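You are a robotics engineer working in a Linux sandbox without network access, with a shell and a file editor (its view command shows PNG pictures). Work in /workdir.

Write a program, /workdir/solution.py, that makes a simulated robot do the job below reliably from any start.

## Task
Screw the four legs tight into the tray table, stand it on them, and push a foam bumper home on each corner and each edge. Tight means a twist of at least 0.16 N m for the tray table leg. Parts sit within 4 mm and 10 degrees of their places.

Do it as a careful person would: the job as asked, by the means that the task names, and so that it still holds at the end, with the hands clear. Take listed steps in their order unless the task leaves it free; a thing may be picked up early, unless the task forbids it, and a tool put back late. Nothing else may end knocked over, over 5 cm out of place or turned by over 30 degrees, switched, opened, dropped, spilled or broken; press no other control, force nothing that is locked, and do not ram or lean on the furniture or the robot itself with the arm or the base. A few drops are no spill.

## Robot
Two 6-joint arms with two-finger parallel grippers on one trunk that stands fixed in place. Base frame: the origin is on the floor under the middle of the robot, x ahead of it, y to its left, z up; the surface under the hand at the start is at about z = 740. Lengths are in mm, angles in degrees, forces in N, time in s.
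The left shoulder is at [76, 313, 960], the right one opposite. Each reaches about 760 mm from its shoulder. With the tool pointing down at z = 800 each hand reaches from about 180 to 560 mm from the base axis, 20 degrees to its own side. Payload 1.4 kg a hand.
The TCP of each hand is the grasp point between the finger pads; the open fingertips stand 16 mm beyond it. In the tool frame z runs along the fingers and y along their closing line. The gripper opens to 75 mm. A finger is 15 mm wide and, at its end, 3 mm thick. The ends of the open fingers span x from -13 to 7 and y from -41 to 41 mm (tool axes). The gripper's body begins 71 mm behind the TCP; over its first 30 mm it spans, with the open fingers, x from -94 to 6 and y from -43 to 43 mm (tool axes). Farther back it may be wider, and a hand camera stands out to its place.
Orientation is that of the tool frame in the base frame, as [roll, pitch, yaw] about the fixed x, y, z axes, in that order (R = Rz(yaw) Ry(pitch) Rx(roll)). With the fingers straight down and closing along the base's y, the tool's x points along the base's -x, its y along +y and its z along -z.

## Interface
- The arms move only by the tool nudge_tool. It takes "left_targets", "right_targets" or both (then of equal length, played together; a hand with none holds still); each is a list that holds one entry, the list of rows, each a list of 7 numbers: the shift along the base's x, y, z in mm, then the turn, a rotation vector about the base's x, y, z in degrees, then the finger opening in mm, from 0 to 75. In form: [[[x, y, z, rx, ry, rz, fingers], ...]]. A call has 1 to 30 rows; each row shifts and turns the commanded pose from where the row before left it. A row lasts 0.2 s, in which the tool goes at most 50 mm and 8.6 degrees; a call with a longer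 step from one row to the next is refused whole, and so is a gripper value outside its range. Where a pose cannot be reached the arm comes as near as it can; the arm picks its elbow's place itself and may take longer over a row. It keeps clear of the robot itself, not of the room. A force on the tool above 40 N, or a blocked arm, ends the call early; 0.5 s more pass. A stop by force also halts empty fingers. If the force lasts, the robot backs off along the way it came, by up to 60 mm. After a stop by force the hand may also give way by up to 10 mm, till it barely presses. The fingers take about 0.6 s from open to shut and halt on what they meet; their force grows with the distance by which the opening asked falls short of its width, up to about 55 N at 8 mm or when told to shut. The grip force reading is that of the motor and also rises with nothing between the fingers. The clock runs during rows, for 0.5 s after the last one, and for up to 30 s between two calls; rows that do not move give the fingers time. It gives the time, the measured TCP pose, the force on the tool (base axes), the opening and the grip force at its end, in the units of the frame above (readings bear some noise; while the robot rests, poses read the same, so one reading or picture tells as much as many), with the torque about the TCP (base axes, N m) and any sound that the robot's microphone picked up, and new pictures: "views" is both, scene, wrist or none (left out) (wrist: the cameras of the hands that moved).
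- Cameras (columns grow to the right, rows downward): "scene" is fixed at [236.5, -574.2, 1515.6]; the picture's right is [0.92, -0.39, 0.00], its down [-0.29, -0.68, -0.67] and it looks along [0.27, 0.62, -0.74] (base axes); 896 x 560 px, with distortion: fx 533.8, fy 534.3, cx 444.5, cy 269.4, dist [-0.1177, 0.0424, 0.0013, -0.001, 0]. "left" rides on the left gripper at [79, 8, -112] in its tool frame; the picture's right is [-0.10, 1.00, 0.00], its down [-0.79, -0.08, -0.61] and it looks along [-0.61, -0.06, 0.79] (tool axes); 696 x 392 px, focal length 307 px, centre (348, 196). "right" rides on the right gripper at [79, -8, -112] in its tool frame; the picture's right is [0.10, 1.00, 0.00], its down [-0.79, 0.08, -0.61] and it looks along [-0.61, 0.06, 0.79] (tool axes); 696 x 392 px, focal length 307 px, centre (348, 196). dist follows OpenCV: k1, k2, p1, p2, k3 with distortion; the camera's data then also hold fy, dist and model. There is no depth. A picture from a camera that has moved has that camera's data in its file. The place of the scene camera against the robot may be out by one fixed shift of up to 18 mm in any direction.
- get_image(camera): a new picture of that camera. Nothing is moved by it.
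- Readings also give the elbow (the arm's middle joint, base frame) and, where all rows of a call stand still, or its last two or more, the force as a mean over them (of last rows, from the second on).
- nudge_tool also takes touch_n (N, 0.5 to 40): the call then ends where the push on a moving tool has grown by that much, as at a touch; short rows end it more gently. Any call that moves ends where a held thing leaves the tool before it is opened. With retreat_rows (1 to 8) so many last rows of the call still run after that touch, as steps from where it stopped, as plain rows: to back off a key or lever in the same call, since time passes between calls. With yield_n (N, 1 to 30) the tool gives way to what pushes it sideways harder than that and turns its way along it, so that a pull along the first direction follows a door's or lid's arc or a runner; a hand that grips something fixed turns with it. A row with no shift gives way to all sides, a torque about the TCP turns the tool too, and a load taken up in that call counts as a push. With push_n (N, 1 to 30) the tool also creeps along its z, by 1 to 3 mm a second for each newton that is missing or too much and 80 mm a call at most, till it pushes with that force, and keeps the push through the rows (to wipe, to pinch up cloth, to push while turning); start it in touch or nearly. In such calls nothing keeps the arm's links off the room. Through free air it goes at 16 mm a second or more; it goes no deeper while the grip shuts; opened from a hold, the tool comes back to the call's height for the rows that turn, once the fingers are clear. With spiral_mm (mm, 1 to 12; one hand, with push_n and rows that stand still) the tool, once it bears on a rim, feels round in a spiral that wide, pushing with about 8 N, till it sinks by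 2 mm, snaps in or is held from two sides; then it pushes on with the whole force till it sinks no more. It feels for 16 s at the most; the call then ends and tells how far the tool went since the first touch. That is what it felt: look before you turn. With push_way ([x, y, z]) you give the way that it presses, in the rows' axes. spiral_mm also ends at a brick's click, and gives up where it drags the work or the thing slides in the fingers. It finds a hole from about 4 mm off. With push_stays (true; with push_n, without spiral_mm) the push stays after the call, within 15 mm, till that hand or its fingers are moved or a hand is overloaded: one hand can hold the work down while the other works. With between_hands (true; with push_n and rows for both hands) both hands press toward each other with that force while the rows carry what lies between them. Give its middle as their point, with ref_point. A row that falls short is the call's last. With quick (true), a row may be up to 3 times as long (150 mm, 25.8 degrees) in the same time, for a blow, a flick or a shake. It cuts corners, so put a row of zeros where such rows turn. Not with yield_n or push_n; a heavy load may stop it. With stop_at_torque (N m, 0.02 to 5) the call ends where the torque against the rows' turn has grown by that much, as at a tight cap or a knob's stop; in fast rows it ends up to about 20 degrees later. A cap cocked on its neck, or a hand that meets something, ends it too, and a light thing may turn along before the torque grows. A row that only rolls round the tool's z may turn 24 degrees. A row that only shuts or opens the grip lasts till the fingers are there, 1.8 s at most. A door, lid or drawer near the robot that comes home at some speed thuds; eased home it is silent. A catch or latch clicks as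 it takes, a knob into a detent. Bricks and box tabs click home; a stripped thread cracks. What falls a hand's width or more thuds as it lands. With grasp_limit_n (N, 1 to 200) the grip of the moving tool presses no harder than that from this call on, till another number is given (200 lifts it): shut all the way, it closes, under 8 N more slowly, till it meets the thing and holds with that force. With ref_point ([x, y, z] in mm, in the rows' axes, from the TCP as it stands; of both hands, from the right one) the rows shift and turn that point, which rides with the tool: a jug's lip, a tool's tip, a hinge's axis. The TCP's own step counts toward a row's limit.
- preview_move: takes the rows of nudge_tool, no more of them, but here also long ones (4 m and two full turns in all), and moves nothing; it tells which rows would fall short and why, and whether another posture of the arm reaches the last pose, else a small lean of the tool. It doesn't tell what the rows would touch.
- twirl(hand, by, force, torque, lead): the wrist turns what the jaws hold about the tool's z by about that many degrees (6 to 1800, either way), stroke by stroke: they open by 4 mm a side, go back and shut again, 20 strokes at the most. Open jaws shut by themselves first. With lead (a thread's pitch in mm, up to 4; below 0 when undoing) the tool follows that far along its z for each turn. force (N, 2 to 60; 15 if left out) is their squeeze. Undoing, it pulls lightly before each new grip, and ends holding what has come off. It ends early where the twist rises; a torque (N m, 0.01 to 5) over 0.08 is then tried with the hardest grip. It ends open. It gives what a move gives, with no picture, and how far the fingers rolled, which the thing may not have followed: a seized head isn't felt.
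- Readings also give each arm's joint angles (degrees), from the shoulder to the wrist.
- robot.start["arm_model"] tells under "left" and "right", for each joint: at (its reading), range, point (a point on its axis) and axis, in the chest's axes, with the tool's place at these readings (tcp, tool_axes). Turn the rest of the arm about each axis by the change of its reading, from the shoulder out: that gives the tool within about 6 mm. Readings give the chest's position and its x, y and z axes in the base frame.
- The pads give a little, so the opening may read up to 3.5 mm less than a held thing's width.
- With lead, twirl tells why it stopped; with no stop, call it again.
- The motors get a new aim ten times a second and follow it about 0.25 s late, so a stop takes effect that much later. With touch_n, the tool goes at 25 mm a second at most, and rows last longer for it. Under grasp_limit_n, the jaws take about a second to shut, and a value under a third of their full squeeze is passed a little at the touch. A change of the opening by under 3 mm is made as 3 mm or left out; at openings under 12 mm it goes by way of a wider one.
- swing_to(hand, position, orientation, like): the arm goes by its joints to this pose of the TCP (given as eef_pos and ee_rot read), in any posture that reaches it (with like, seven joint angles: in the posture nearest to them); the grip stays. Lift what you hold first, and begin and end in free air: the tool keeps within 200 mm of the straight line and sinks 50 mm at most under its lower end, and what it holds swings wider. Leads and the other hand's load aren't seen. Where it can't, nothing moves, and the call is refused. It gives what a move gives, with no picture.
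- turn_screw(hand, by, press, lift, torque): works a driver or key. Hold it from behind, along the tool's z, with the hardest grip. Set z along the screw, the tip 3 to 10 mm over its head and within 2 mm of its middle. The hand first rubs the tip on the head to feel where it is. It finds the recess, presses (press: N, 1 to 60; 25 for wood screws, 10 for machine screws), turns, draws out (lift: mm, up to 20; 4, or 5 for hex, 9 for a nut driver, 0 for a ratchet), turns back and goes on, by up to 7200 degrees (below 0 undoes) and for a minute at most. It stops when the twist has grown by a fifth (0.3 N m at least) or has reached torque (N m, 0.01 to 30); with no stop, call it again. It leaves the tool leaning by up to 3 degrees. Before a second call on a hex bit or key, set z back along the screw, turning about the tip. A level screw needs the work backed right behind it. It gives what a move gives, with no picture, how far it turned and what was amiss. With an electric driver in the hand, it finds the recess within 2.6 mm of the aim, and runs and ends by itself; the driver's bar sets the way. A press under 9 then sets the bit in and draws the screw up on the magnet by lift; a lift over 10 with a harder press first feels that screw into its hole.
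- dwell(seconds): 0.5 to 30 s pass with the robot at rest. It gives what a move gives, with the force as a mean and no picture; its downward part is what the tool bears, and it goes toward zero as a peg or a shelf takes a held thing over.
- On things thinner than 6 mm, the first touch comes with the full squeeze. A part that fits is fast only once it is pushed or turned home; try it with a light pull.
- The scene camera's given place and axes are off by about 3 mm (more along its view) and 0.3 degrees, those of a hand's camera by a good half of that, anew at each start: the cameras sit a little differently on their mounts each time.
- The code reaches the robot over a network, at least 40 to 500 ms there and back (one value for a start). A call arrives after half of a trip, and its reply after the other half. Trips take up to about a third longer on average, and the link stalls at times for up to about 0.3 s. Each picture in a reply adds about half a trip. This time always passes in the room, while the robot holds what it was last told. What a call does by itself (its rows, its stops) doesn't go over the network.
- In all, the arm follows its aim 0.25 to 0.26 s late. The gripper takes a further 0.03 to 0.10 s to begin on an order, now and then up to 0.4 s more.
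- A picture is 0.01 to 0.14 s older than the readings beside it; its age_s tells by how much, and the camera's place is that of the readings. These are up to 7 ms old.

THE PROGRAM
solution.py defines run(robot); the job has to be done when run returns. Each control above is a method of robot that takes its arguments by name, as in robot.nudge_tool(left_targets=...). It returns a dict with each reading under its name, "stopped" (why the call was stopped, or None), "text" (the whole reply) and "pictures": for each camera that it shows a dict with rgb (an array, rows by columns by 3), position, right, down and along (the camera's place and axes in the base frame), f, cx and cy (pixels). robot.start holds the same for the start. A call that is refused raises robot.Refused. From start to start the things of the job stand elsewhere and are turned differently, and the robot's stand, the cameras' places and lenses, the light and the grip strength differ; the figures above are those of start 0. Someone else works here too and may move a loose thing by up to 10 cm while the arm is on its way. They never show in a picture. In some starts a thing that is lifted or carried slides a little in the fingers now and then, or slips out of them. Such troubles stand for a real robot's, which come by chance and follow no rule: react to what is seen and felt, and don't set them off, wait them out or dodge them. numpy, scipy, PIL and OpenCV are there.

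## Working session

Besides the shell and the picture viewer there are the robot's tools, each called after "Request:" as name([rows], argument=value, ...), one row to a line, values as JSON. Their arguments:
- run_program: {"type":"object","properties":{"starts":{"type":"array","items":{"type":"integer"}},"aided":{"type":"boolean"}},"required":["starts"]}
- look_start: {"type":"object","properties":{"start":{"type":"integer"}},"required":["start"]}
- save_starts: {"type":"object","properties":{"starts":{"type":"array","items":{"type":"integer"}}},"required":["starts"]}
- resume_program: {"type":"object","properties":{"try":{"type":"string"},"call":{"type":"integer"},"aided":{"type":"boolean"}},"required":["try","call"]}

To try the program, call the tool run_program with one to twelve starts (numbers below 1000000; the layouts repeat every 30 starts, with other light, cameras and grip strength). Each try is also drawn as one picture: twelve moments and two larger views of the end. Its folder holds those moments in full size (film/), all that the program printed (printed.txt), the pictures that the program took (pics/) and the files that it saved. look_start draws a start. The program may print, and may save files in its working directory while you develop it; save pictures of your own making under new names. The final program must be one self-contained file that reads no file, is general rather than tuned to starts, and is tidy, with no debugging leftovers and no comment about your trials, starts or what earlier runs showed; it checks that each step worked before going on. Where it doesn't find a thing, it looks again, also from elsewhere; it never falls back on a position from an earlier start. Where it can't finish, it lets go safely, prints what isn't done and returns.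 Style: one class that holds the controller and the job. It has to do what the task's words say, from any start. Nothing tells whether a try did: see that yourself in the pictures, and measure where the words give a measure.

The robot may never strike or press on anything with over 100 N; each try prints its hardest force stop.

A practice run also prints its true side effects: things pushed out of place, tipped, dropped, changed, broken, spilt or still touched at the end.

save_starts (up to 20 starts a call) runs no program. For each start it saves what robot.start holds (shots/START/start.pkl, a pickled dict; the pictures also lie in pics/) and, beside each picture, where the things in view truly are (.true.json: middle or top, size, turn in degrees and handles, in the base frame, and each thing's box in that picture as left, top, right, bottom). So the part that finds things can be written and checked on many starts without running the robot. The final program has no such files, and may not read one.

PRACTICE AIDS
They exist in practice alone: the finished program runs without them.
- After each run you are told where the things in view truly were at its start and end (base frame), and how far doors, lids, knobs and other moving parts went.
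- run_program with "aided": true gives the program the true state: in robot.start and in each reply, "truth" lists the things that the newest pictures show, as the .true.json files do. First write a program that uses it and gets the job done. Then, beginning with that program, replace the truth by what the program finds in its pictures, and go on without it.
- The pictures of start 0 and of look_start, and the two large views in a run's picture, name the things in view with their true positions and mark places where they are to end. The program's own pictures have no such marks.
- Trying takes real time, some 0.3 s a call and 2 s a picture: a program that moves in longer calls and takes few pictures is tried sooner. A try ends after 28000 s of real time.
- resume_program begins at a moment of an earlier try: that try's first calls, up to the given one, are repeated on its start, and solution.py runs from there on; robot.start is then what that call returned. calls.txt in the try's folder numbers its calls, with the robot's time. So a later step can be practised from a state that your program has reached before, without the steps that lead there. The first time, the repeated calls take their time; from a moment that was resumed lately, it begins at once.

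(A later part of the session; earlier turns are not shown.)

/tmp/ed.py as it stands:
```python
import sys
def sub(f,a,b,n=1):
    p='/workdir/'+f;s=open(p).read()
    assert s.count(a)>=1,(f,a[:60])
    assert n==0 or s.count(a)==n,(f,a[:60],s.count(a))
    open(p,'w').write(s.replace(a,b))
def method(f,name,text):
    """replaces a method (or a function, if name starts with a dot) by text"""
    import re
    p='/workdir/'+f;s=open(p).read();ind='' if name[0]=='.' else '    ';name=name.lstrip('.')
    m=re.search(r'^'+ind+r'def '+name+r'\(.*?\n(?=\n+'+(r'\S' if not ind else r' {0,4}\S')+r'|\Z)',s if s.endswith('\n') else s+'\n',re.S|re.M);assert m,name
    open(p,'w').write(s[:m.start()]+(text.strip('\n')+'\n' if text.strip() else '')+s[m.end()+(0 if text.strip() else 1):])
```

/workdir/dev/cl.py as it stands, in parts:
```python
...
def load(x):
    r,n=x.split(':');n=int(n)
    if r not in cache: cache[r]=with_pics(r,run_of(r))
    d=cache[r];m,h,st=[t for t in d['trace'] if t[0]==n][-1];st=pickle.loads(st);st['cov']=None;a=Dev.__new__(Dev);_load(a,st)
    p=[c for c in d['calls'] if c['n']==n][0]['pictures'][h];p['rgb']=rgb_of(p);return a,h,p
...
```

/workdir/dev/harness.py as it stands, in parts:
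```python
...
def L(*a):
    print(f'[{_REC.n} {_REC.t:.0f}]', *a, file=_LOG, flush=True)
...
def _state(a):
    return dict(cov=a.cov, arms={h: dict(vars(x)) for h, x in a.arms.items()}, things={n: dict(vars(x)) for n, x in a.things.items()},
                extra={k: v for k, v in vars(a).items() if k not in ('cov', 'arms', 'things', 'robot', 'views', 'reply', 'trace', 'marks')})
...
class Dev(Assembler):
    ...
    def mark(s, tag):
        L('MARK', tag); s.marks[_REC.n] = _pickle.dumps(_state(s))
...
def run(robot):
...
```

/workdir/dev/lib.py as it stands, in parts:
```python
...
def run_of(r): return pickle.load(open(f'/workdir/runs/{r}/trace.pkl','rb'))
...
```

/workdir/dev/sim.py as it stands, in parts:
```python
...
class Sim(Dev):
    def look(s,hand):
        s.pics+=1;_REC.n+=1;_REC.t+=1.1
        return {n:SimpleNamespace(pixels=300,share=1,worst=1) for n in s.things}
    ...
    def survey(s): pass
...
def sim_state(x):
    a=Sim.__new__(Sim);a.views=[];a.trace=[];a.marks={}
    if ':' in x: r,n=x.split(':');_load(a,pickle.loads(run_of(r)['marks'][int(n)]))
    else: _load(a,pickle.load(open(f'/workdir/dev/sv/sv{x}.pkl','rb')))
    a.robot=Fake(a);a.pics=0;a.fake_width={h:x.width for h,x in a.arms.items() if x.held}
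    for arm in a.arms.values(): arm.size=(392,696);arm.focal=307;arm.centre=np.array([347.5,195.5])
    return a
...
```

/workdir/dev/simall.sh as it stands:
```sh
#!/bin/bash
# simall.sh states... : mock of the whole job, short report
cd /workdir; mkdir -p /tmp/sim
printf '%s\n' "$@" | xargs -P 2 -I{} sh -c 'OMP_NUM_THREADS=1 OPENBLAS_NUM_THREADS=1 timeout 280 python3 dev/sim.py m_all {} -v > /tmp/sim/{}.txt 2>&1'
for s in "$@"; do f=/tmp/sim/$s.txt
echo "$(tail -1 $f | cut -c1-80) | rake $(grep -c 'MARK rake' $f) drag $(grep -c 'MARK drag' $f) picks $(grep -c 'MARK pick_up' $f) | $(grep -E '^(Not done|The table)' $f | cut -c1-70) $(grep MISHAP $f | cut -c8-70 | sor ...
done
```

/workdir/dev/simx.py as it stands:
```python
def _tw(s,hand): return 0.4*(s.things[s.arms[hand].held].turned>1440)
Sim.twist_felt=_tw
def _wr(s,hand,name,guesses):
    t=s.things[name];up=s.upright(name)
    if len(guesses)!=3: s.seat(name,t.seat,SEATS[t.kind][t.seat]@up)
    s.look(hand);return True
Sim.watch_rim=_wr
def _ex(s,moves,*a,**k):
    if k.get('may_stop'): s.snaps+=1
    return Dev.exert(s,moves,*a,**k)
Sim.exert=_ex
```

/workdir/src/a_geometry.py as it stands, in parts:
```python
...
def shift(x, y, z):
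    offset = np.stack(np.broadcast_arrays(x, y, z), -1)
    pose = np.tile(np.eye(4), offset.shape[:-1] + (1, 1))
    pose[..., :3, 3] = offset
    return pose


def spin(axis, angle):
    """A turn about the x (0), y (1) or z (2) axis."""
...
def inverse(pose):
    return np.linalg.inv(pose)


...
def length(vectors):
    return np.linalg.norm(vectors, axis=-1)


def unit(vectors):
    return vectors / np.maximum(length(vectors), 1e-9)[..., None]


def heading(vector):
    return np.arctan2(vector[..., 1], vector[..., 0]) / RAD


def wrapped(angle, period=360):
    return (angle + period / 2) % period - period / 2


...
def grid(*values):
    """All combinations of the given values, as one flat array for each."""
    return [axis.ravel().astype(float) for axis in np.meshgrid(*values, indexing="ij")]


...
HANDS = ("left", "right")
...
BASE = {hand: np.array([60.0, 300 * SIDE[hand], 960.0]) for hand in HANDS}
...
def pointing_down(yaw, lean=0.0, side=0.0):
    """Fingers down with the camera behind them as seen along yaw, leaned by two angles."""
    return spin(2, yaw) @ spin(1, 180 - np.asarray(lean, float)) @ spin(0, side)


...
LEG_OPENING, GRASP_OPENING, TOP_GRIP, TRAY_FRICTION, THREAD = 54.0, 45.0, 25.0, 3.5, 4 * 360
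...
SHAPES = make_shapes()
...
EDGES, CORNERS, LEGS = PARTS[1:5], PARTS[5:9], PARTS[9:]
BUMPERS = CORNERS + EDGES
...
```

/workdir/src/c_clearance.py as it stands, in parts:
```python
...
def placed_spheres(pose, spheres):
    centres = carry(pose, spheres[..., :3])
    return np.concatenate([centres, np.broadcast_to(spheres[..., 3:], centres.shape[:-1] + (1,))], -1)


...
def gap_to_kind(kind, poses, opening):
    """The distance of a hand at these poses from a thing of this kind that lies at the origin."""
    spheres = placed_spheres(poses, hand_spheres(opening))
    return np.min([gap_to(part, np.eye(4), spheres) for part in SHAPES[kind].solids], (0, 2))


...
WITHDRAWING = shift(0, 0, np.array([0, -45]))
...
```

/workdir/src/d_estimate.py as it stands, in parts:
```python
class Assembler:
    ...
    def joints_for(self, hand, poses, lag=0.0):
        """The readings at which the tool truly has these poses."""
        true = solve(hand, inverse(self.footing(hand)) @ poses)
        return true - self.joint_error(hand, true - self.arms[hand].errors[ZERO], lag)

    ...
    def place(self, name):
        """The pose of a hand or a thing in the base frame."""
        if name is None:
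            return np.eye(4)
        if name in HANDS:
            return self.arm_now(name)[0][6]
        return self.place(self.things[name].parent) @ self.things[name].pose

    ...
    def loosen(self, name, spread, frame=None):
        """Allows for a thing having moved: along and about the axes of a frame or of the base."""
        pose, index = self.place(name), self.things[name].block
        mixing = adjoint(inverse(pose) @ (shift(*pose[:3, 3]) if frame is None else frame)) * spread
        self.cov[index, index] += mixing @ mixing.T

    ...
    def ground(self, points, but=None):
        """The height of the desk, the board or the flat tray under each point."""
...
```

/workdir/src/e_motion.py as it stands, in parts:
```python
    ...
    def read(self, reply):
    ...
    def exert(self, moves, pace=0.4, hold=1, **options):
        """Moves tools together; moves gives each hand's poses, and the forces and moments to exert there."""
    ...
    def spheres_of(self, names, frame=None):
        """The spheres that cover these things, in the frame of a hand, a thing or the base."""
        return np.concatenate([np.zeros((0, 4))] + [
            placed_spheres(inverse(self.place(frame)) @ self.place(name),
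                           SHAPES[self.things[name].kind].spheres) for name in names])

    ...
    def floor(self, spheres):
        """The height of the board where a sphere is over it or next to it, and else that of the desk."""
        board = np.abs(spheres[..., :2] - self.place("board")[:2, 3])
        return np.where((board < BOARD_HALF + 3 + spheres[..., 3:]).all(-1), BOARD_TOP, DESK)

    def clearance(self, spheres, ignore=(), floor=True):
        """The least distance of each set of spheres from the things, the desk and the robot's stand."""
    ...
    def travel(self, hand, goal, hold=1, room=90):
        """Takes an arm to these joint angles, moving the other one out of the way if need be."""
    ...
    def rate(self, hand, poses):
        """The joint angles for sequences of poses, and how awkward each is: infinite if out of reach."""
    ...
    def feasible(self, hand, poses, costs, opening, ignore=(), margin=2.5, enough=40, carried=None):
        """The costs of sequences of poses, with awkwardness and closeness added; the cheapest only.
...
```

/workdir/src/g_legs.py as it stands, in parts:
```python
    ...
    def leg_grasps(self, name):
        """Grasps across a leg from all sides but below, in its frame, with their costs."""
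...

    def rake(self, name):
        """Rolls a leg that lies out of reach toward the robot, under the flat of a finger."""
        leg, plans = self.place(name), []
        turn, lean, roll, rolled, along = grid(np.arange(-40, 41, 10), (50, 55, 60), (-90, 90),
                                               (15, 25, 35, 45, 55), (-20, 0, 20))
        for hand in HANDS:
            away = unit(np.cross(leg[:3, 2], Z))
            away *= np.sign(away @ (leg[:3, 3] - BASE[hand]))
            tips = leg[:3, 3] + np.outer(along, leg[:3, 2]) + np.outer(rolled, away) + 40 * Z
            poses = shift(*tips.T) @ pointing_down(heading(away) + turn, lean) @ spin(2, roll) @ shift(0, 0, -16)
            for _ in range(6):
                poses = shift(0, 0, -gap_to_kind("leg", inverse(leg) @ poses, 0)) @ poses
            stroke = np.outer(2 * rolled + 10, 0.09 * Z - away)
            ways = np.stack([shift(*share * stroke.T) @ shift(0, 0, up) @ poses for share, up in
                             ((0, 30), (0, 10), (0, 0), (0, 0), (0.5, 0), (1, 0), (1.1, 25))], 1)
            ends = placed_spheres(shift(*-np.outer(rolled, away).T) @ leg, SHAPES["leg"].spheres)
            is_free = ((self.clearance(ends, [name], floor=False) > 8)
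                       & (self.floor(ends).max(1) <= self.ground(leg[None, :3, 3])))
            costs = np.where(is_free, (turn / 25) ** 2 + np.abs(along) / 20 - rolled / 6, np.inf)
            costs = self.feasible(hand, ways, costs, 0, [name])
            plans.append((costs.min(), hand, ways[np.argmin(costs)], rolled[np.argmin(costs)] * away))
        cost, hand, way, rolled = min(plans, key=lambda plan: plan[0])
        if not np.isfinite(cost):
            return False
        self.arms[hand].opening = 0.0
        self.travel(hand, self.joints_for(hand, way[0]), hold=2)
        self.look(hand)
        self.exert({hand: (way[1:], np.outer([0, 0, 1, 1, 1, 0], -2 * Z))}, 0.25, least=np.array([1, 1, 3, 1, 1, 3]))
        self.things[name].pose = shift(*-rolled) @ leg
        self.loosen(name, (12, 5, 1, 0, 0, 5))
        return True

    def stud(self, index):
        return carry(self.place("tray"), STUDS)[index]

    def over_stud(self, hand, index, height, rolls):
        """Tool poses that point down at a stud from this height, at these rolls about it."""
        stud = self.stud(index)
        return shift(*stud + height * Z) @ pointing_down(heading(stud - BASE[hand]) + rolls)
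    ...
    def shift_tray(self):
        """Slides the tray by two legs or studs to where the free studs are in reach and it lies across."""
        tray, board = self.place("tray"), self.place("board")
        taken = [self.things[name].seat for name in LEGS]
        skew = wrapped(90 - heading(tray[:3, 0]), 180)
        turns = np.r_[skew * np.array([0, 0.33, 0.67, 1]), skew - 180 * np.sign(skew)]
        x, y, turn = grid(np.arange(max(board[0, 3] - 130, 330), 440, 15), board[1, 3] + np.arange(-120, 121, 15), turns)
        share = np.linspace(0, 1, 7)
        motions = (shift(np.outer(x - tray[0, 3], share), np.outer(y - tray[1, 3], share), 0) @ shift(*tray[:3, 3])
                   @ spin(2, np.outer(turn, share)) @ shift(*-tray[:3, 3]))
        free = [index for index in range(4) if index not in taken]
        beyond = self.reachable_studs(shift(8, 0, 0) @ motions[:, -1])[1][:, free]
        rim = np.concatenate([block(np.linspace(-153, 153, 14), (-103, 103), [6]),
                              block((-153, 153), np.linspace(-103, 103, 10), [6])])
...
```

```bash
cd /workdir; cat > dev/mksv.py <<'E'
exec(open('/workdir/dev/sim.py').read().split("if __name__")[0])
for s in range(10,30):
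    T={}
    for f in sorted(glob.glob(f'/workdir/shots/{s}/pics/*.true.json'))[::-1]:
        for t in json.load(open(f))['things']: T[(t['name'],*t['centre'])]=t
    T=list(T.values())
    legs=[t for t in T if t['name']=='tray table leg'];tray=[t for t in T if t['name']=='tray table top'][0]
    lb=[t['centre'] for t in T if t['name'].startswith('long')]
    bx,by=np.mean(lb,0)[0],np.mean(lb,0)[1]+252
    print(s,(round(bx),round(by)),'tray',[round(v) for v in tray['centre'][:2]],round(tray['yaw']),'far',[(round(t['centre'][0]-bx),round(t['centre'][1]),round(wrapped(t['yaw']-90,180))) for t in legs if min(length(np.array(t['centre'][:2])-BASE[h][:2]) for h in HANDS)>600],len(legs))
    if os.path.exists(f'dev/sv/sv{s}.pkl'): continue
    a=sim_state('5')
    off=np.r_[bx,by,0]-np.r_[a.place('board')[:2,3],0]
    for n in ['board']+BUMPERS: a.things[n].pose=shift(*off)@a.things[n].pose
    a.things['leaflet'].pose=shift(bx+355,by,a.place('leaflet')[2,3])
    a.things['tray'].pose=shift(*tray['centre'][:2],tray['centre'][2]-8)@spin(2,tray['yaw'])
    for n,t in zip(LEGS,legs): a.things[n].pose=shift(*t['centre'])@spin(2,t['yaw']-90)@spin(1,t['tilt'])
    st=_state(a)
    open(f'dev/sv/sv{s}.pkl','wb').write(st if isinstance(st,bytes) else pickle.dumps(st))
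E
sed -n '/^def _state/,/^def _short/p' dev/harness.py; python3 dev/mksv.py
```

```text
def _state(a):
    return dict(cov=a.cov, arms={h: dict(vars(x)) for h, x in a.arms.items()}, things={n: dict(vars(x)) for n, x in a.things.items()},
                extra={k: v for k, v in vars(a).items() if k not in ('cov', 'arms', 'things', 'robot', 'views', 'reply', 'trace', 'marks')})
def _load(a, st):
    a.cov = st['cov']; a.arms = {h: SimpleNamespace(**x) for h, x in st['arms'].items()}
    for x in a.arms.values():
        if not hasattr(x, 'rows'): vars(x).update(rows=0, lessons=0, bias=np.zeros(6), friction=IDLE_FRICTION.copy())
    a.things = {n: SimpleNamespace(**x) for n, x in st['things'].items()}; [vars(t).setdefault('is_clear', True) for t in a.things.values()]; a.done = set(); a.pushes, a.firmness, a.snaps = dict.fromkeys(BUMPERS, 0), dict.fromkeys(BUMPERS, 0), 0; a.searches, a.moves, a.least_left = dict.fromkeys(PARTS, 0), dict.fromkeys(LEGS, 0), np.inf; vars(a).update(st['extra'])
def _short(n): return n[0] + n[1] + n[-1]
10 (360, 110) tray [310, 109] -90 far [] 4
11 (360, 60) tray [330, 56] 88 far [] 4
12 (460, 110) tray [460, 110] -90 far [(245, 117, 75)] 4
13 (410, -40) tray [410, -40] -90 far [] 4
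14 (410, 110) tray [444, 110] 0 far [] 4
15 (460, -40) tray [460, -40] -90 far [] 4
16 (360, -90) tray [360, -90] -90 far [] 4
17 (460, 60) tray [471, 25] 9 far [(293, 330, 58)] 4
18 (410, 60) tray [410, 60] -90 far [(262, 282, 73)] 4
19 (510, -90) tray [484, -111] 88 far [(151, -21, 22), (139, 88, 68)] 4
20 (360, 60) tray [360, 60] -90 far [] 4
21 (360, -40) tray [313, -53] 86 far [] 4
22 (360, 10) tray [360, 10] -90 far [] 4
23 (360, -40) tray [380, -65] -178 far [] 4
24 (460, 10) tray [460, 10] -90 far [(203, 329, -24)] 4
25 (460, 160) tray [460, 160] -90 far [(198, 495, -4), (218, 321, 71)] 4
26 (460, 10) tray [461, 20] -169 far [] 4
27 (460, 60) tray [460, 60] -90 far [(181, 461, -11), (173, 100, -63)] 4
28 (360, 60) tray [360, 60] -90 far [] 4
29 (360, 60) tray [390, 58] -93 far [] 4
```

```bash
cd /workdir; cat > dev/m_x.py <<'E'
def main(a):
    np.set_printoptions(precision=1,suppress=True,linewidth=200)
    name='leg 4'
    for n in LEGS[:3]: a.things[n].pose=shift(2000,0,0)
    base=a.place(name)
    for x in (690,675,660,654,648,630,610):
      out=[]
      for y in (46,113):
       for hd in (77,90,-77):
        a.things[name].pose=shift(x,y,755 if x>640 else 761)@spin(2,hd)@spin(1,90.9)
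        g,c=a.leg_grasps(name)
        r=[]
        for hand in HANDS:
            P=(a.place(name)@g)[:,None]@WITHDRAWING
            f=a.feasible(hand,P,c,GRASP_OPENING,[name],1.5,250)
            r.append(f'{np.isfinite(a.rate(hand,P)[1]).sum():4}/{f.min():4.1f}')
        out.append(' '.join(r))
      print(x,' | '.join(out))
E
python3 dev/sim.py m_x 9; grep -E "rake|plan leg [34]" runs/054_start9/log.txt | cut -c1-140 | head -20
```

```text
690    0/ inf    0/ inf |    0/ inf    0/ inf |    4/ 6.7    0/ inf |    0/ inf    0/ inf |    0/ inf    0/ inf |   97/ 4.7    0/ inf
675    0/ inf    0/ inf |    0/ inf    0/ inf |   11/ 4.9    0/ inf |    0/ inf    0/ inf |   29/ 7.4    0/ inf |  148/ 4.0    0/ inf
660    0/ inf    0/ inf |   16/ 7.7    0/ inf |   18/ 5.9    0/ inf |   18/ 9.0    0/ inf |  132/ 5.0    0/ inf |   79/ 4.3    0/ inf
654    0/ inf    0/ inf |    0/ inf    0/ inf |    2/ inf    0/ inf |   10/10.3    0/ inf |    0/ inf    0/ inf |   26/ 4.7    0/ inf
648    0/ inf    0/ inf |    0/ inf    0/ inf |    0/ inf    0/ inf |   10/12.7    0/ inf |    0/ inf    0/ inf |   85/ 4.5    0/ inf
630   96/ 5.1   23/ 3.9 |  202/ 4.0    5/ 8.0 |  160/ 2.8    0/ inf |  271/ 4.0    0/ inf |  510/ 3.7    0/ inf |  485/ 2.9    0/ inf
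610  234/ 4.1   63/ 3.5 |  350/ 3.5   62/ 5.2 |  231/ 2.7    0/ inf |  554/ 3.6    9/ inf |  676/ 3.2    0/ inf |  503/ 2.5    0/ inf
== 9 calls 0 pics 0 t 0 cpu 5
[18 71]   plan leg 3 None
[18 71]   plan leg 3 None
[20 74]   plan leg 4 None
[20 74]   plan leg 4 None
[97 270]   plan leg 3 None
[97 270]   plan leg 3 None
[99 273]   plan leg 4 None
[99 273]   plan leg 4 None
[152 446]   plan leg 3 None
[152 446]   plan leg 3 None
[156 457]   plan leg 4 None
[156 457]   plan leg 4 None
[156 457] MARK rake leg 3
[164 482]   plan leg 3 None
[164 482]   plan leg 3 None
[166 486]   plan leg 4 None
[166 486]   plan leg 4 None
[166 486] MARK rake leg 3
[172 504]   plan leg 3 left 9.5 slant 76 at [ 1.8 11.  18. ] to [389.1 -13.7 823.8] [0. 0. 1.]
[200 572]   plan leg 4 None
```

```bash
cd /workdir; python3 - <<'E'
exec(open('/workdir/dev/lib.py').read())
for r in sorted(glob.glob('/workdir/runs/05[34]_start*')):
    r=os.path.basename(r); log=open(f'runs/{r}/log.txt').read().split('\n')
    ns=[int(l[1:].split()[0]) for l in log if 'MARK rake' in l]
    if not ns: continue
    d=run_of(r); C={c['n']:c for c in d['calls']}
    def far(n0,n1):
        for n in range(n0,n1,1 if n1>n0 else -1):
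            if n in C and C[n].get('truth'):
                T=C[n]['truth']; T=T['things'] if isinstance(T,dict) else T
                x=[(round(t['centre'][0]),round(t['centre'][1]),round(t['centre'][2]),round(wrapped(t['yaw']-90,180))) for t in T if t['name']=='tray table leg' and t['centre'][0]>600]
                if x: return x
    for n in ns: print(r,n,far(n+3,n-9),'->',far(n+5,n+14))
E
```

```text
053_start0 249 [(735, 421, 756, -45)] -> [(690, 423, 756, 85)]
053_start9 123 [(695, 113, 755, 74), (710, 46, 756, 77)] -> [(693, 118, 755, 78), (710, 46, 756, 77)]
053_start9 132 [(672, 122, 756, 75), (710, 46, 756, 77)] -> [(655, 126, 756, -90), (710, 46, 756, 77)]
053_start9 141 [(638, 125, 761, -90), (710, 46, 756, 77)] -> [(604, 126, 762, 88), (710, 46, 756, 77)]
053_start9 207 [(699, 49, 756, -86)] -> [(686, 52, 756, 75)]
054_start0 205 [(737, 421, 756, 79)] -> [(698, 423, 756, 86)]
054_start0 212 [(676, 424, 756, 89)] -> [(660, 425, 756, 89)]
054_start0 224 [(646, 425, 757, 87)] -> [(973, 387, 755, 82)]
054_start0 237 [(973, 387, 755, 82)] -> [(973, 387, 755, 82)]
054_start0 242 [(973, 387, 755, 82)] -> [(973, 387, 755, 82)]
054_start0 246 [(973, 387, 755, 82)] -> [(973, 387, 755, 82)]
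054_start0 250 [(973, 387, 755, 82)] -> [(973, 387, 755, 82)]
054_start0 254 [(973, 387, 755, 82)] -> [(973, 387, 755, 82)]
054_start0 258 [(973, 387, 755, 82)] -> [(973, 387, 755, 82)]
054_start0 262 [(973, 387, 755, 82)] -> [(973, 387, 755, 82)]
054_start12 219 [(694, 120, 755, 80)] -> [(672, 127, 755, 73)]
054_start9 156 [(695, 113, 755, 74), (710, 46, 756, 77)] -> [(681, 117, 756, -64), (710, 46, 756, 77)]
054_start9 166 [(650, 129, 759, 76), (711, 46, 756, 78)] -> [(614, 139, 762, 70), (711, 46, 756, 78)]
054_start9 202 [(686, 132, 755, 71), (711, 45, 756, 78)] -> [(668, 137, 756, 70), (711, 45, 756, 78)]
054_start9 264 [(711, 45, 756, 78)] -> [(702, 47, 755, 81)]
054_start9 272 [(663, 56, 756, 77)] -> [(718, 46, 756, 86)]
054_start9 285 [(718, 46, 756, 86)] -> [(718, 46, 756, 86)]
054_start9 294 [(685, 51, 755, 84)] -> [(659, 54, 756, 84)]
```

```bash
cd /workdir; python3 - <<'E'
exec(open('/workdir/dev/ed.py').read())
method('src/g_legs.py','rake','''    def rake(self, name):
        """Rolls a leg that lies out of reach toward the robot, under the flat of a finger.

        The fingertip must not slide off the leg's near side, which would squirt it away.  So where
        the board's edge may stop the leg, the stroke is no longer than the finger's overhang.
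        """
        leg, plans = self.place(name), []
        turn, lean, roll, overhang, along = grid(np.arange(-40, 41, 10), (50, 55, 60), (-90, 90),
                                                 (15, 25, 35, 45, 55, 65), (-20, 0, 20))
        for hand in HANDS:
            away = unit(np.cross(leg[:3, 2], Z))
            away *= np.sign(away @ (leg[:3, 3] - BASE[hand]))
            tips = leg[:3, 3] + np.outer(along, leg[:3, 2]) + np.outer(overhang, away) + 40 * Z
            poses = shift(*tips.T) @ pointing_down(heading(away) + turn, lean) @ spin(2, roll) @ shift(0, 0, -16)
            for _ in range(6):
                poses = shift(0, 0, -gap_to_kind("leg", inverse(leg) @ poses, 0)) @ poses
            ends = placed_spheres(shift(*-np.outer(overhang, away).T) @ leg, SHAPES["leg"].spheres)
            is_level = self.floor(ends).max(1) <= self.ground(leg[None, :3, 3])
            rolled = np.where(is_level, overhang, overhang / 2 - 4)
            stroke = np.outer(2 * rolled, 0.09 * Z - away)
            ways = np.stack([shift(*share * stroke.T) @ shift(0, 0, up) @ poses for share, up in
                             ((0, 30), (0, 10), (0, 0), (0, 0), (0.5, 0), (1, 0), (1.1, 25))], 1)
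            ends = placed_spheres(shift(*-np.outer(rolled, away).T) @ leg, SHAPES["leg"].spheres)
            costs = (turn / 25) ** 2 + np.abs(along) / 20 - rolled / 5
            costs[self.clearance(ends, [name], floor=False) < min(8, self.room_round(name))] = np.inf
            costs = self.feasible(hand, ways, costs, 0, [name])
            plans.append((costs.min(), hand, ways[np.argmin(costs)], rolled[np.argmin(costs)] * away))
        cost, hand, way, rolled = min(plans, key=lambda plan: plan[0])
        if not np.isfinite(cost):
            return False
        self.arms[hand].opening = 0.0
        self.travel(hand, self.joints_for(hand, way[0]), hold=2)
        self.look(hand)
        self.exert({hand: (way[1:], np.outer([0, 0, 1, 1, 1, 0], -2 * Z))}, 0.25, least=np.array([1, 1, 3, 1, 1, 3]))
        self.things[name].pose = shift(*-rolled) @ leg
        self.loosen(name, (12, 5, 3, 0, 0, 5))
        return True
''')
sub('src/g_legs.py','''            costs[self.clearance(ends, [name], floor=False) < min(8, self.room_round(name))] = np.inf
''','''            costs[self.clearance(ends, [name], floor=False) < min(8, room)] = np.inf
''')
sub('src/g_legs.py','''        leg, plans = self.place(name), []
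''','''        leg, room, plans = self.place(name), self.clearance(self.spheres_of([name]), [name], floor=False), []
''')
E
cat >> dev/simx.py <<'E'
def _rk(s,name):
    r=Dev.rake(s,name)
    p=s.things[name].pose
    if r: p[2,3]=s.ground(p[None,:3,3]+0*Z)[0]+15; L('  raked to',p[:3,3].round())
    return r
Sim.rake=_rk
E
sed -i 's/python3 dev\/sim.py m_all/python3 dev\/sim.py ${M:-m_all}/' dev/simall.sh
cat > dev/m_legs.py <<'E'
def main(a):
    if not a.things: a.survey(); a.mark('surveyed')
    a.left_to_do=lambda:[n for n in LEGS if n not in a.done]
    a.survey=lambda:None
    a.run()
E
M=m_legs dev/simall.sh 0 9 12 17 18 24 25 27 3 19 2>&1 | tail; grep -h raked /tmp/sim/{0,9,12}.txt | tr '\n' ' '
```

```text
== 0 calls 2 pics 1 t 3 cpu 0 | rake 0 drag 0 picks 0 |  
== 9 calls 2 pics 1 t 5 cpu 0 | rake 0 drag 0 picks 0 |  
== 12 calls 3 pics 1 t 8 cpu 0 | rake 0 drag 0 picks 0 |  
== 17 calls 3 pics 1 t 7 cpu 0 | rake 0 drag 0 picks 0 |  
== 18 calls 2 pics 1 t 4 cpu 0 | rake 0 drag 0 picks 0 |  
== 24 calls 2 pics 1 t 4 cpu 0 | rake 0 drag 0 picks 0 |  
== 25 calls 3 pics 1 t 8 cpu 1 | rake 0 drag 0 picks 0 |  
== 27 calls 2 pics 1 t 3 cpu 0 | rake 0 drag 0 picks 0 |  
== 3 calls 2 pics 1 t 4 cpu 0 | rake 0 drag 0 picks 0 |  
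== 19 calls 2 pics 1 t 4 cpu 0 | rake 0 drag 0 picks 0 |  
```

```bash
cd /workdir; tail -8 /tmp/sim/0.txt | cut -c1-200; sed -n '/^def _traced/,/^def run/p' dev/harness.py
```

```text
  File "<string>", line 2876, in logged
  File "<string>", line 2711, in next_step
  File "<string>", line 2076, in next_leg_step
  File "<string>", line 2888, in method
  File "<string>", line 2882, in mark
AttributeError: Can't get local object 'main.<locals>.<lambda>'

== 0 calls 2 pics 1 t 3 cpu 0
def _traced(name):
    def method(s, *a, **k):
        s.mark(name + ' ' + ' '.join(str(x) for x in a if isinstance(x, (str, int)))); t = _time.process_time()
        try: return getattr(Assembler, name)(s, *a, **k)
        except RuntimeError as e:
            L('FAILED', name, e); raise
    setattr(Dev, name, method)
for _n in ('find','stand_up','set_on_stud','screw_in','tighten','shift_tray','drag','pick_up','set_down','turn_over','tip_onto_edge','tip_onto_feet','rake','fit_bumper','push_home','check_slot','let_go'):
    if hasattr(Assembler, _n): _traced(_n)
MAX_CALLS, MAX_WALL, RESUME = 1600, 6000, None
def run(robot):
```

```bash
cd /workdir; cat > dev/m_legs.py <<'E'
def main(a):
    if not a.things: a.survey(); a.mark('surveyed')
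    type(a).left_to_do=lambda s:[n for n in LEGS if n not in s.done]
    type(a).survey=lambda s:None
    a.run()
E
M=m_legs dev/simall.sh 0 9 12 17 18 24 25 27 3 19 2>&1 | tail; grep -h raked /tmp/sim/{0,9,12}.txt | tr '\n' ' '
```

```text
== 0 calls 223 pics 33 t 611 cpu 18 | rake 2 drag 1 picks 10 | The table is assembled. 
== 9 calls 236 pics 41 t 637 cpu 19 | rake 6 drag 1 picks 8 | The table is assembled. 
== 12 calls 219 pics 33 t 602 cpu 16 | rake 2 drag 1 picks 10 | The table is assembled. 
== 17 calls 195 pics 25 t 552 cpu 12 | rake 1 drag 1 picks 8 | The table is assembled. 
== 18 calls 218 pics 31 t 593 cpu 19 | rake 1 drag 1 picks 10 | The table is assembled. 
== 24 calls 220 pics 32 t 583 cpu 15 | rake 0 drag 1 picks 11 | The table is assembled. 
== 25 calls 198 pics 26 t 550 cpu 15 | rake 0 drag 1 picks 9 | The table is assembled. 
== 27 calls 210 pics 29 t 560 cpu 16 | rake 0 drag 1 picks 10 | The table is assembled. 
== 3 calls 198 pics 26 t 544 cpu 11 | rake 0 drag 1 picks 9 | The table is assembled. 
== 19 calls 494 pics 85 t 1005 cpu 37 | rake 0 drag 23 picks 6 | Not done: leg 1 
  raked to [709. 422. 755.]   raked to [664. 426. 755.]   raked to [669. 118. 755.]   raked to [646. 124. 755.]   raked to [683.  50. 755.]   raked to [665.  54. 755.]   raked to [637.  61. 755.]   raked to [610.  67. 761.]   raked to [678. 137. 755.]   raked to [660. 142. 755.] 
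```

```bash
cd /workdir; python3 - <<'E'
exec(open('/workdir/dev/ed.py').read())
sub('src/g_legs.py','''        turns = np.r_[skew * np.array([0, 0.33, 0.67, 1]), skew - 180 * np.sign(skew)]''','''        turns = np.r_[skew * np.array([0, 0.33, 0.67, 1]), skew - 16, skew + 16, skew - 180 * np.sign(skew)]''')
E
dev/simall.sh 19 10 11 13 2>&1 | tail; grep -E "MARK (drag|tip|shift)|MISHAP|fitting.*(left|right)" /tmp/sim/19.txt | cut -c1-120 | head -30
```

```text
== 19 calls 499 pics 118 t 1253 cpu 46 | rake 0 drag 1 picks 21 | The table is assembled. 
== 10 calls 546 pics 92 t 1163 cpu 70 | rake 0 drag 22 picks 10 | Not done: the table doesn't stand on its legs; the corner bumper 1 isn 
== 11 calls 458 pics 111 t 1169 cpu 42 | rake 0 drag 0 picks 20 | The table is assembled. 
== 13 calls 486 pics 117 t 1206 cpu 43 | rake 0 drag 1 picks 21 | The table is assembled. 
MARK shift_tray 
MARK drag 
MARK tip_onto_edge 
MARK tip_onto_feet 
  fitting 3 [542.6  93.8] corner bumper 4 left 3.2 at [38.8  4.   6.7] [-0.3  0.  -1. ] q [-23.  43.  66.  58.  -6. -25.
  fitting 0 [312.6  94.4] corner bumper 1 left 3.2 at [37.   4.   5.6] [ 0.  0. -1.] q [-53.  21. 101.  59.  -0.  34.] h
  fitting 2 [ 541.9 -236.1] corner bumper 2 right 2.7 at [ 4.  37.8  6.3] [ 0.  -0.1 -1. ] q [ 5. 42. 66. 66.  2.  8.] h
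  fitting 1 [ 311.8 -235.6] corner bumper 3 right 2.8 at [36.2  4.   6.3] [ 0.1  0.  -1. ] q [  7.   8. 117.  50.   2.  
  fitting 1 [542.3 -71. ] long bumper 1 right 6.7 at [0.1 4.  6.4] [ 0.6  0.  -0.8] q [ 19.  51.  54.  53. -30. -48.] ho
  fitting 0 [312.2 -70.6] long bumper 2 left 3.0 at [-8.9  4.   6.7] [ 0.5  0.  -0.9] q [-58.  19. 106.  27.   8.  12.] 
  fitting 0 [ 426.8 -235.9] short bumper 1 right 2.6 at [-35.8   4.    6.8] [ 0.4  0.  -0.9] q [  5.   5. 121.  34.  -4.
  fitting 1 [427.9  94.3] short bumper 2 left 2.6 at [33.8  4.   6.3] [-0.1  0.  -1. ] q [-28.  26.  92.  55.  -2. -13.]
```

```bash
cd /workdir; ls; wc -l src/*.py; cat src/h_turn.py
```

```text
build.py
dev
k0.py
lg.sh
maps.py
pics
runs
shots
solution.py
src
start0
summ.py
   368 src/a_geometry.py
   249 src/b_pictures.py
   184 src/c_clearance.py
   458 src/d_estimate.py
   396 src/e_motion.py
   218 src/f_handling.py
   302 src/g_legs.py
   171 src/h_turn.py
   349 src/i_bumpers.py
    91 src/j_job.py
     4 src/z_run.py
  2790 total

    # ---------------------------------------------------------------------- turning the table over

    def across(self):
        """The tray's pose, turned by half a turn if need be so that its x axis points to the left."""
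        return self.place("tray") @ spin(2, 0 if self.place("tray")[1, 0] > 0 else 180)

    def holders(self):
        return [hand for hand in HANDS if self.arms[hand].held]

    def carry_table(self, motions, shares):
        """The hands that hold the table take it through these motions, bearing these shares of its weight."""
        hands = self.holders()
        weights = np.multiply.outer(shares, Z) * TABLE_WEIGHT / len(hands)
        middle = np.mean([self.place(hand)[:3, 3] for hand in hands], 0)
        levers = motions[:, :3, :3] @ (carry(self.place("tray"), TABLE_CENTRE)[0] - middle)
        self.exert({hand: (motions @ self.place(hand), weights, np.cross(levers, weights) / 1000)
                    for hand in hands}, 0.4, 2, at_once=True)
        for hand in hands:
            self.show("carry", hand)
            L("   miss", self.arms[hand].aim - self.arms[hand].joints, self.arms[hand].load, self.truth_near(middle, "top"))

    def watch_table(self, spread, frame=None):
        """Looks at the table, which is being held and may have moved by this much."""
        self.loosen("tray", spread, frame)
        if min(self.arms[hand].width for hand in self.holders()) < 4:
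            raise RuntimeError("the table slipped out of the fingers")
        supports = [self.absorb(view) for view in self.pictures(*self.holders())]
        L("   table", self.place("tray")[:3, 3], np.arccos(self.place("tray")[2, 2]) / RAD, self.errs(["tray"]), self.lowest("tray"))
        return any(self.is_seen("tray", support) for support in supports)

    def plan_tipping(self):
        """The hands lift the table by its far legs and turn with it, then let the legs pivot in the pads."""
        table, board = self.across(), self.place("board")
        outward, best = -table[:3, 1], None
        legs = [max(LEGS, key=lambda name: self.place(name)[:3, 3] @ (outward + SIDE[hand] * table[:3, 0]))
                for hand in HANDS]
        for rigid, spare in zip(*grid((65, 55), (10, 35, 60))):
            angles = np.r_[0, np.linspace(0, rigid, 6), np.linspace(rigid, ON_EDGE, 6), ON_EDGE]
            poses = rolling(table, -angles)
            feet = carry(inverse(board) @ poses[-1], block((-117, 117), [81], [137]))[:, 0].min()
            slide = (spare - BOARD_HALF[0] - feet) * np.minimum(angles / rigid, 1)
            lifts = np.r_[0, 0, 8, 16, 16, 16, 16, np.zeros(7)]
            motions = shift(*np.outer(outward, slide) + np.outer(Z, lifts)) @ poses @ inverse(table)
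            first, last = grid(np.arange(-20, 41, 5), np.arange(0, 61, 5))
            leans = first[:, None] + np.minimum(angles, rigid)
            leans += (last - leans[:, -1])[:, None] * np.maximum(angles - rigid, 0) / (ON_EDGE - rigid)
            ways = {}
            for hand, name in zip(HANDS, legs):
                hinges = (motions @ self.place(name) @ shift(0, 0, LEG_HALF - 45))[:, :3, 3]
                ways[hand] = shift(*hinges.T) @ pointing_down(heading(outward), leans)
                ways[hand][:, [0, -1]] = ways[hand][:, [0, -1]] @ WITHDRAWING[1]
            costs = (first - last + 60) / 60 + (65 - rigid) / 20 + 8 / spare
            plan = self.plan_both_hands(legs, ways, dict.fromkeys(HANDS, costs), motions)
            if plan and (best is None or plan.cost < best.cost):
                best = plan
        return best

    def tilt(self):
        return np.arccos(np.clip(self.place("tray")[2, 2], -1, 1)) / RAD

    def tip_onto_edge(self, plan):
        """Tips the table toward the robot till it rests on a long edge and two feet."""
        self.take_table(plan, 200)
        self.attach("tray", "left")
        self.carry_table(plan.motions[1:7], [0.5, 1, 1, 1, 1, 1])
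        self.watch_table((3, 1, 3, 1, 4, 1), self.place("left"))
        self.carry_table(shift(0, 0, [-3 - self.lowest("tray")[1]]), [0])
        self.attach("tray", None)
        self.send({hand: self.finger_row(hand, 0) for hand in HANDS}, grasp_limit_n=16)
        for share in (0.45, 0.65, 1, 1):
            self.touches_ground("tray")
            table, tilt = self.across(), self.tilt()
            shares = np.linspace(0, share, 5)[1:]
            poses = rolling(table, -shares * (ON_EDGE - tilt))
            along, edge = table[:3, 0], carry(table, TABLE_SECTION)[3]
            weight = np.cross(carry(poses, TABLE_CENTRE)[:, 0] - edge, Z) @ along * TABLE_WEIGHT / 2
            moves = {}
            for hand in HANDS:
                now = self.place(hand)
                hinges = carry(poses @ inverse(table), now[None, :3, 3])[:, 0]
                turn = difference(plan.ways[hand][-2], now)[3:] @ along * np.r_[0, 0, 0, along]
                radial = np.cross(np.cross(along, hinges - edge), along)
                forces = (np.cross(along, radial) * ((weight - PIVOT_FRICTION) / length(radial) ** 2)[:, None]
                          - 2 * unit(radial))
                tools = np.array([moved(shift(*hinge - now[:3, 3]) @ now, turn * part)
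                                  for hinge, part in zip(hinges, shares)])
                moves[hand] = tools, forces, along * PIVOT_FRICTION / 1000
            self.exert(moves, 0.3, 2)
            for hand in HANDS:
                self.show("tip", hand)
                L("   miss", difference(moves[hand][0][-1], self.place(hand)), self.truth_near(edge, "top"))
            self.things["tray"].pose = poses[-1] @ inverse(table) @ self.place("tray")
            is_seen = self.watch_table((2, 4, 2, 4, 0.5, 1), poses[-1] @ shift(0, 115, 0))
            if is_seen and self.tilt() > ON_EDGE - 3:
                break
        self.relax(*HANDS)
        for hand in HANDS:
            self.release(hand, LEG_OPENING + 10)
        self.loosen("tray", (3, 3, 0, 0, 0, 1))
        self.confirm("tray")

    def standing_costs(self, tables):
        """The table should stand across and near, with room beside it to pick the bumpers up."""
        costs = (((tables[:, 0, 3] - 370) / 30) ** 2 + np.abs(tables[:, 1, 3]) / 400
                 + np.abs(wrapped(heading(tables[:, :3, 0]) - 90, 180)) / 8)
        for name in BUMPERS:
            middle = carry(inverse(tables) @ self.place(name), SHAPES[self.things[name].kind].probes).mean(1)
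            room = length(np.maximum(np.abs(middle[:, :2]) - TRAY_HALF[:2], 0))
            costs += (np.maximum((54 if name in CORNERS else 76) - room, 0) / 10) ** 2
        return costs

    def plan_standing(self):
        """One hand pinches the slab's top edge, carries the table to its place and rolls it onto its feet."""
        table, board = self.across(), self.place("board")
        table = table @ spin(2, 0 if table[2, 1] < 0 else 180)
        angles = np.r_[np.full(4, self.tilt()), 115, 125, 135, 145, 152, 160, 180, 180]
        shares, lifts = np.r_[0, 0, 0, 0.25, 0.5, 0.75, 0.95, np.ones(5)], np.r_[0, 0, 40, 45, 45, 35, 15, np.zeros(5)]
        poses = shift(0, 0, lifts) @ rolling(table, self.tilt() - angles)
        spot, angle, roll = grid((-25, 0, 25), np.arange(-50, 51, 10), (90, -90))
        pinches = shift(spot, 14 - TRAY_HALF[1], 0) @ spin(2, angle - 90) @ spin(1, -90) @ spin(2, roll)
        x, y, turn = grid(board[0, 3] + np.arange(-87, 60, 12), board[1, 3] + np.arange(-60, 81, 7),
                          wrapped(90 - heading(table[:3, 0]), 180) + np.arange(-20, 21, 10))
        wishes = self.standing_costs(shift(x, y, 0) @ spin(2, heading(table[:3, 0]) + turn))
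        parts, best = self.table_parts(), None
        spheres = self.spheres_of(parts)[::2]
        for i in np.argsort(wishes)[:300]:
            if best and wishes[i] + 2 > best.cost:
                break
            turned = poses.copy()
            turned[:, :3, :3] = (spin(2, turn[i] * shares) @ poses)[:, :3, :3]
            path = carry(spin(2, turn[i]), poses[:, :3, 3] - poses[-1, :3, 3])[:, :2] + [x[i], y[i]]
            turned[:, :2, 3] = poses[0, :2, 3] + np.outer(shares, path[7] - poses[0, :2, 3])
            turned[7:, :2, 3] = path[7:]
            motions = turned @ inverse(table)
            feet = carry(inverse(board) @ turned[-1], STUDS)[:, :2]
            if ((np.abs(feet) > BOARD_HALF - 19).any()
                    or self.clearance(placed_spheres(motions[2:], spheres), parts, floor=False).min() < 8):
                continue
            ways = motions @ (table @ pinches)[:, None]
            ways[:, -2:, :3, :3] = ways[:, -3:-2, :3, :3]
            ways[:, [0, -1]] = ways[:, [0, -1]] @ WITHDRAWING[1]
            for hand in HANDS:
                costs = self.feasible(hand, ways, wishes[i] + np.abs(spot) / 25 + (angle / 50) ** 2,
                                      GRASP_OPENING, parts, 3, 10, (parts, motions))
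                if costs.min() < (best.cost if best else np.inf):
                    best = SimpleNamespace(hand=hand, way=ways[np.argmin(costs)], poses=motions @ self.place("tray"),
                                           cost=costs.min())
        return best

    def tip_onto_feet(self, plan):
        hand = plan.hand
        self.reach(hand, "tray", inverse(plan.poses[0]) @ plan.way[1], GRASP_OPENING)
        self.clasp(hand, "tray", 12)
        self.attach("tray", hand)
        self.watch_table((2, 0.5, 2, 1, 2, 1), self.place(hand))
        self.carry_table(plan.poses[1:10] @ inverse(self.place("tray")), [0.5, 1, 1, 1, 1, 0.9, 0.4, 0.2, 0.25])
        self.watch_table((2, 0.5, 2, 1, 2, 1), self.place(hand))
        self.attach("tray", None)
        self.touches_ground("tray")
        table = self.place("tray")
        table = table @ spin(2, 0 if table[2, 1] < 0 else 180)
        motions = rolling(table, (self.tilt() - 180) * np.linspace(0.25, 1, 4)) @ inverse(table)
        tools = np.tile(self.place(hand), (4, 1, 1))
        tools[:, :3, 3] = (motions @ tools)[:, :3, 3] + np.outer([1, 0.6, 0.2, 0], 8 * Z)
        self.exert({hand: (tools, np.outer([1, 1, 1, 0], 3 * Z))}, 0.3, 2, fingers=(38, None))
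        self.things["tray"].pose = motions[-1] @ self.place("tray")
        self.loosen("tray", (5, 5, 3, 2, 2, 3))
        self.stands_upright("tray")
        self.release(hand, GRASP_OPENING + 5)
        self.confirm("tray")
```

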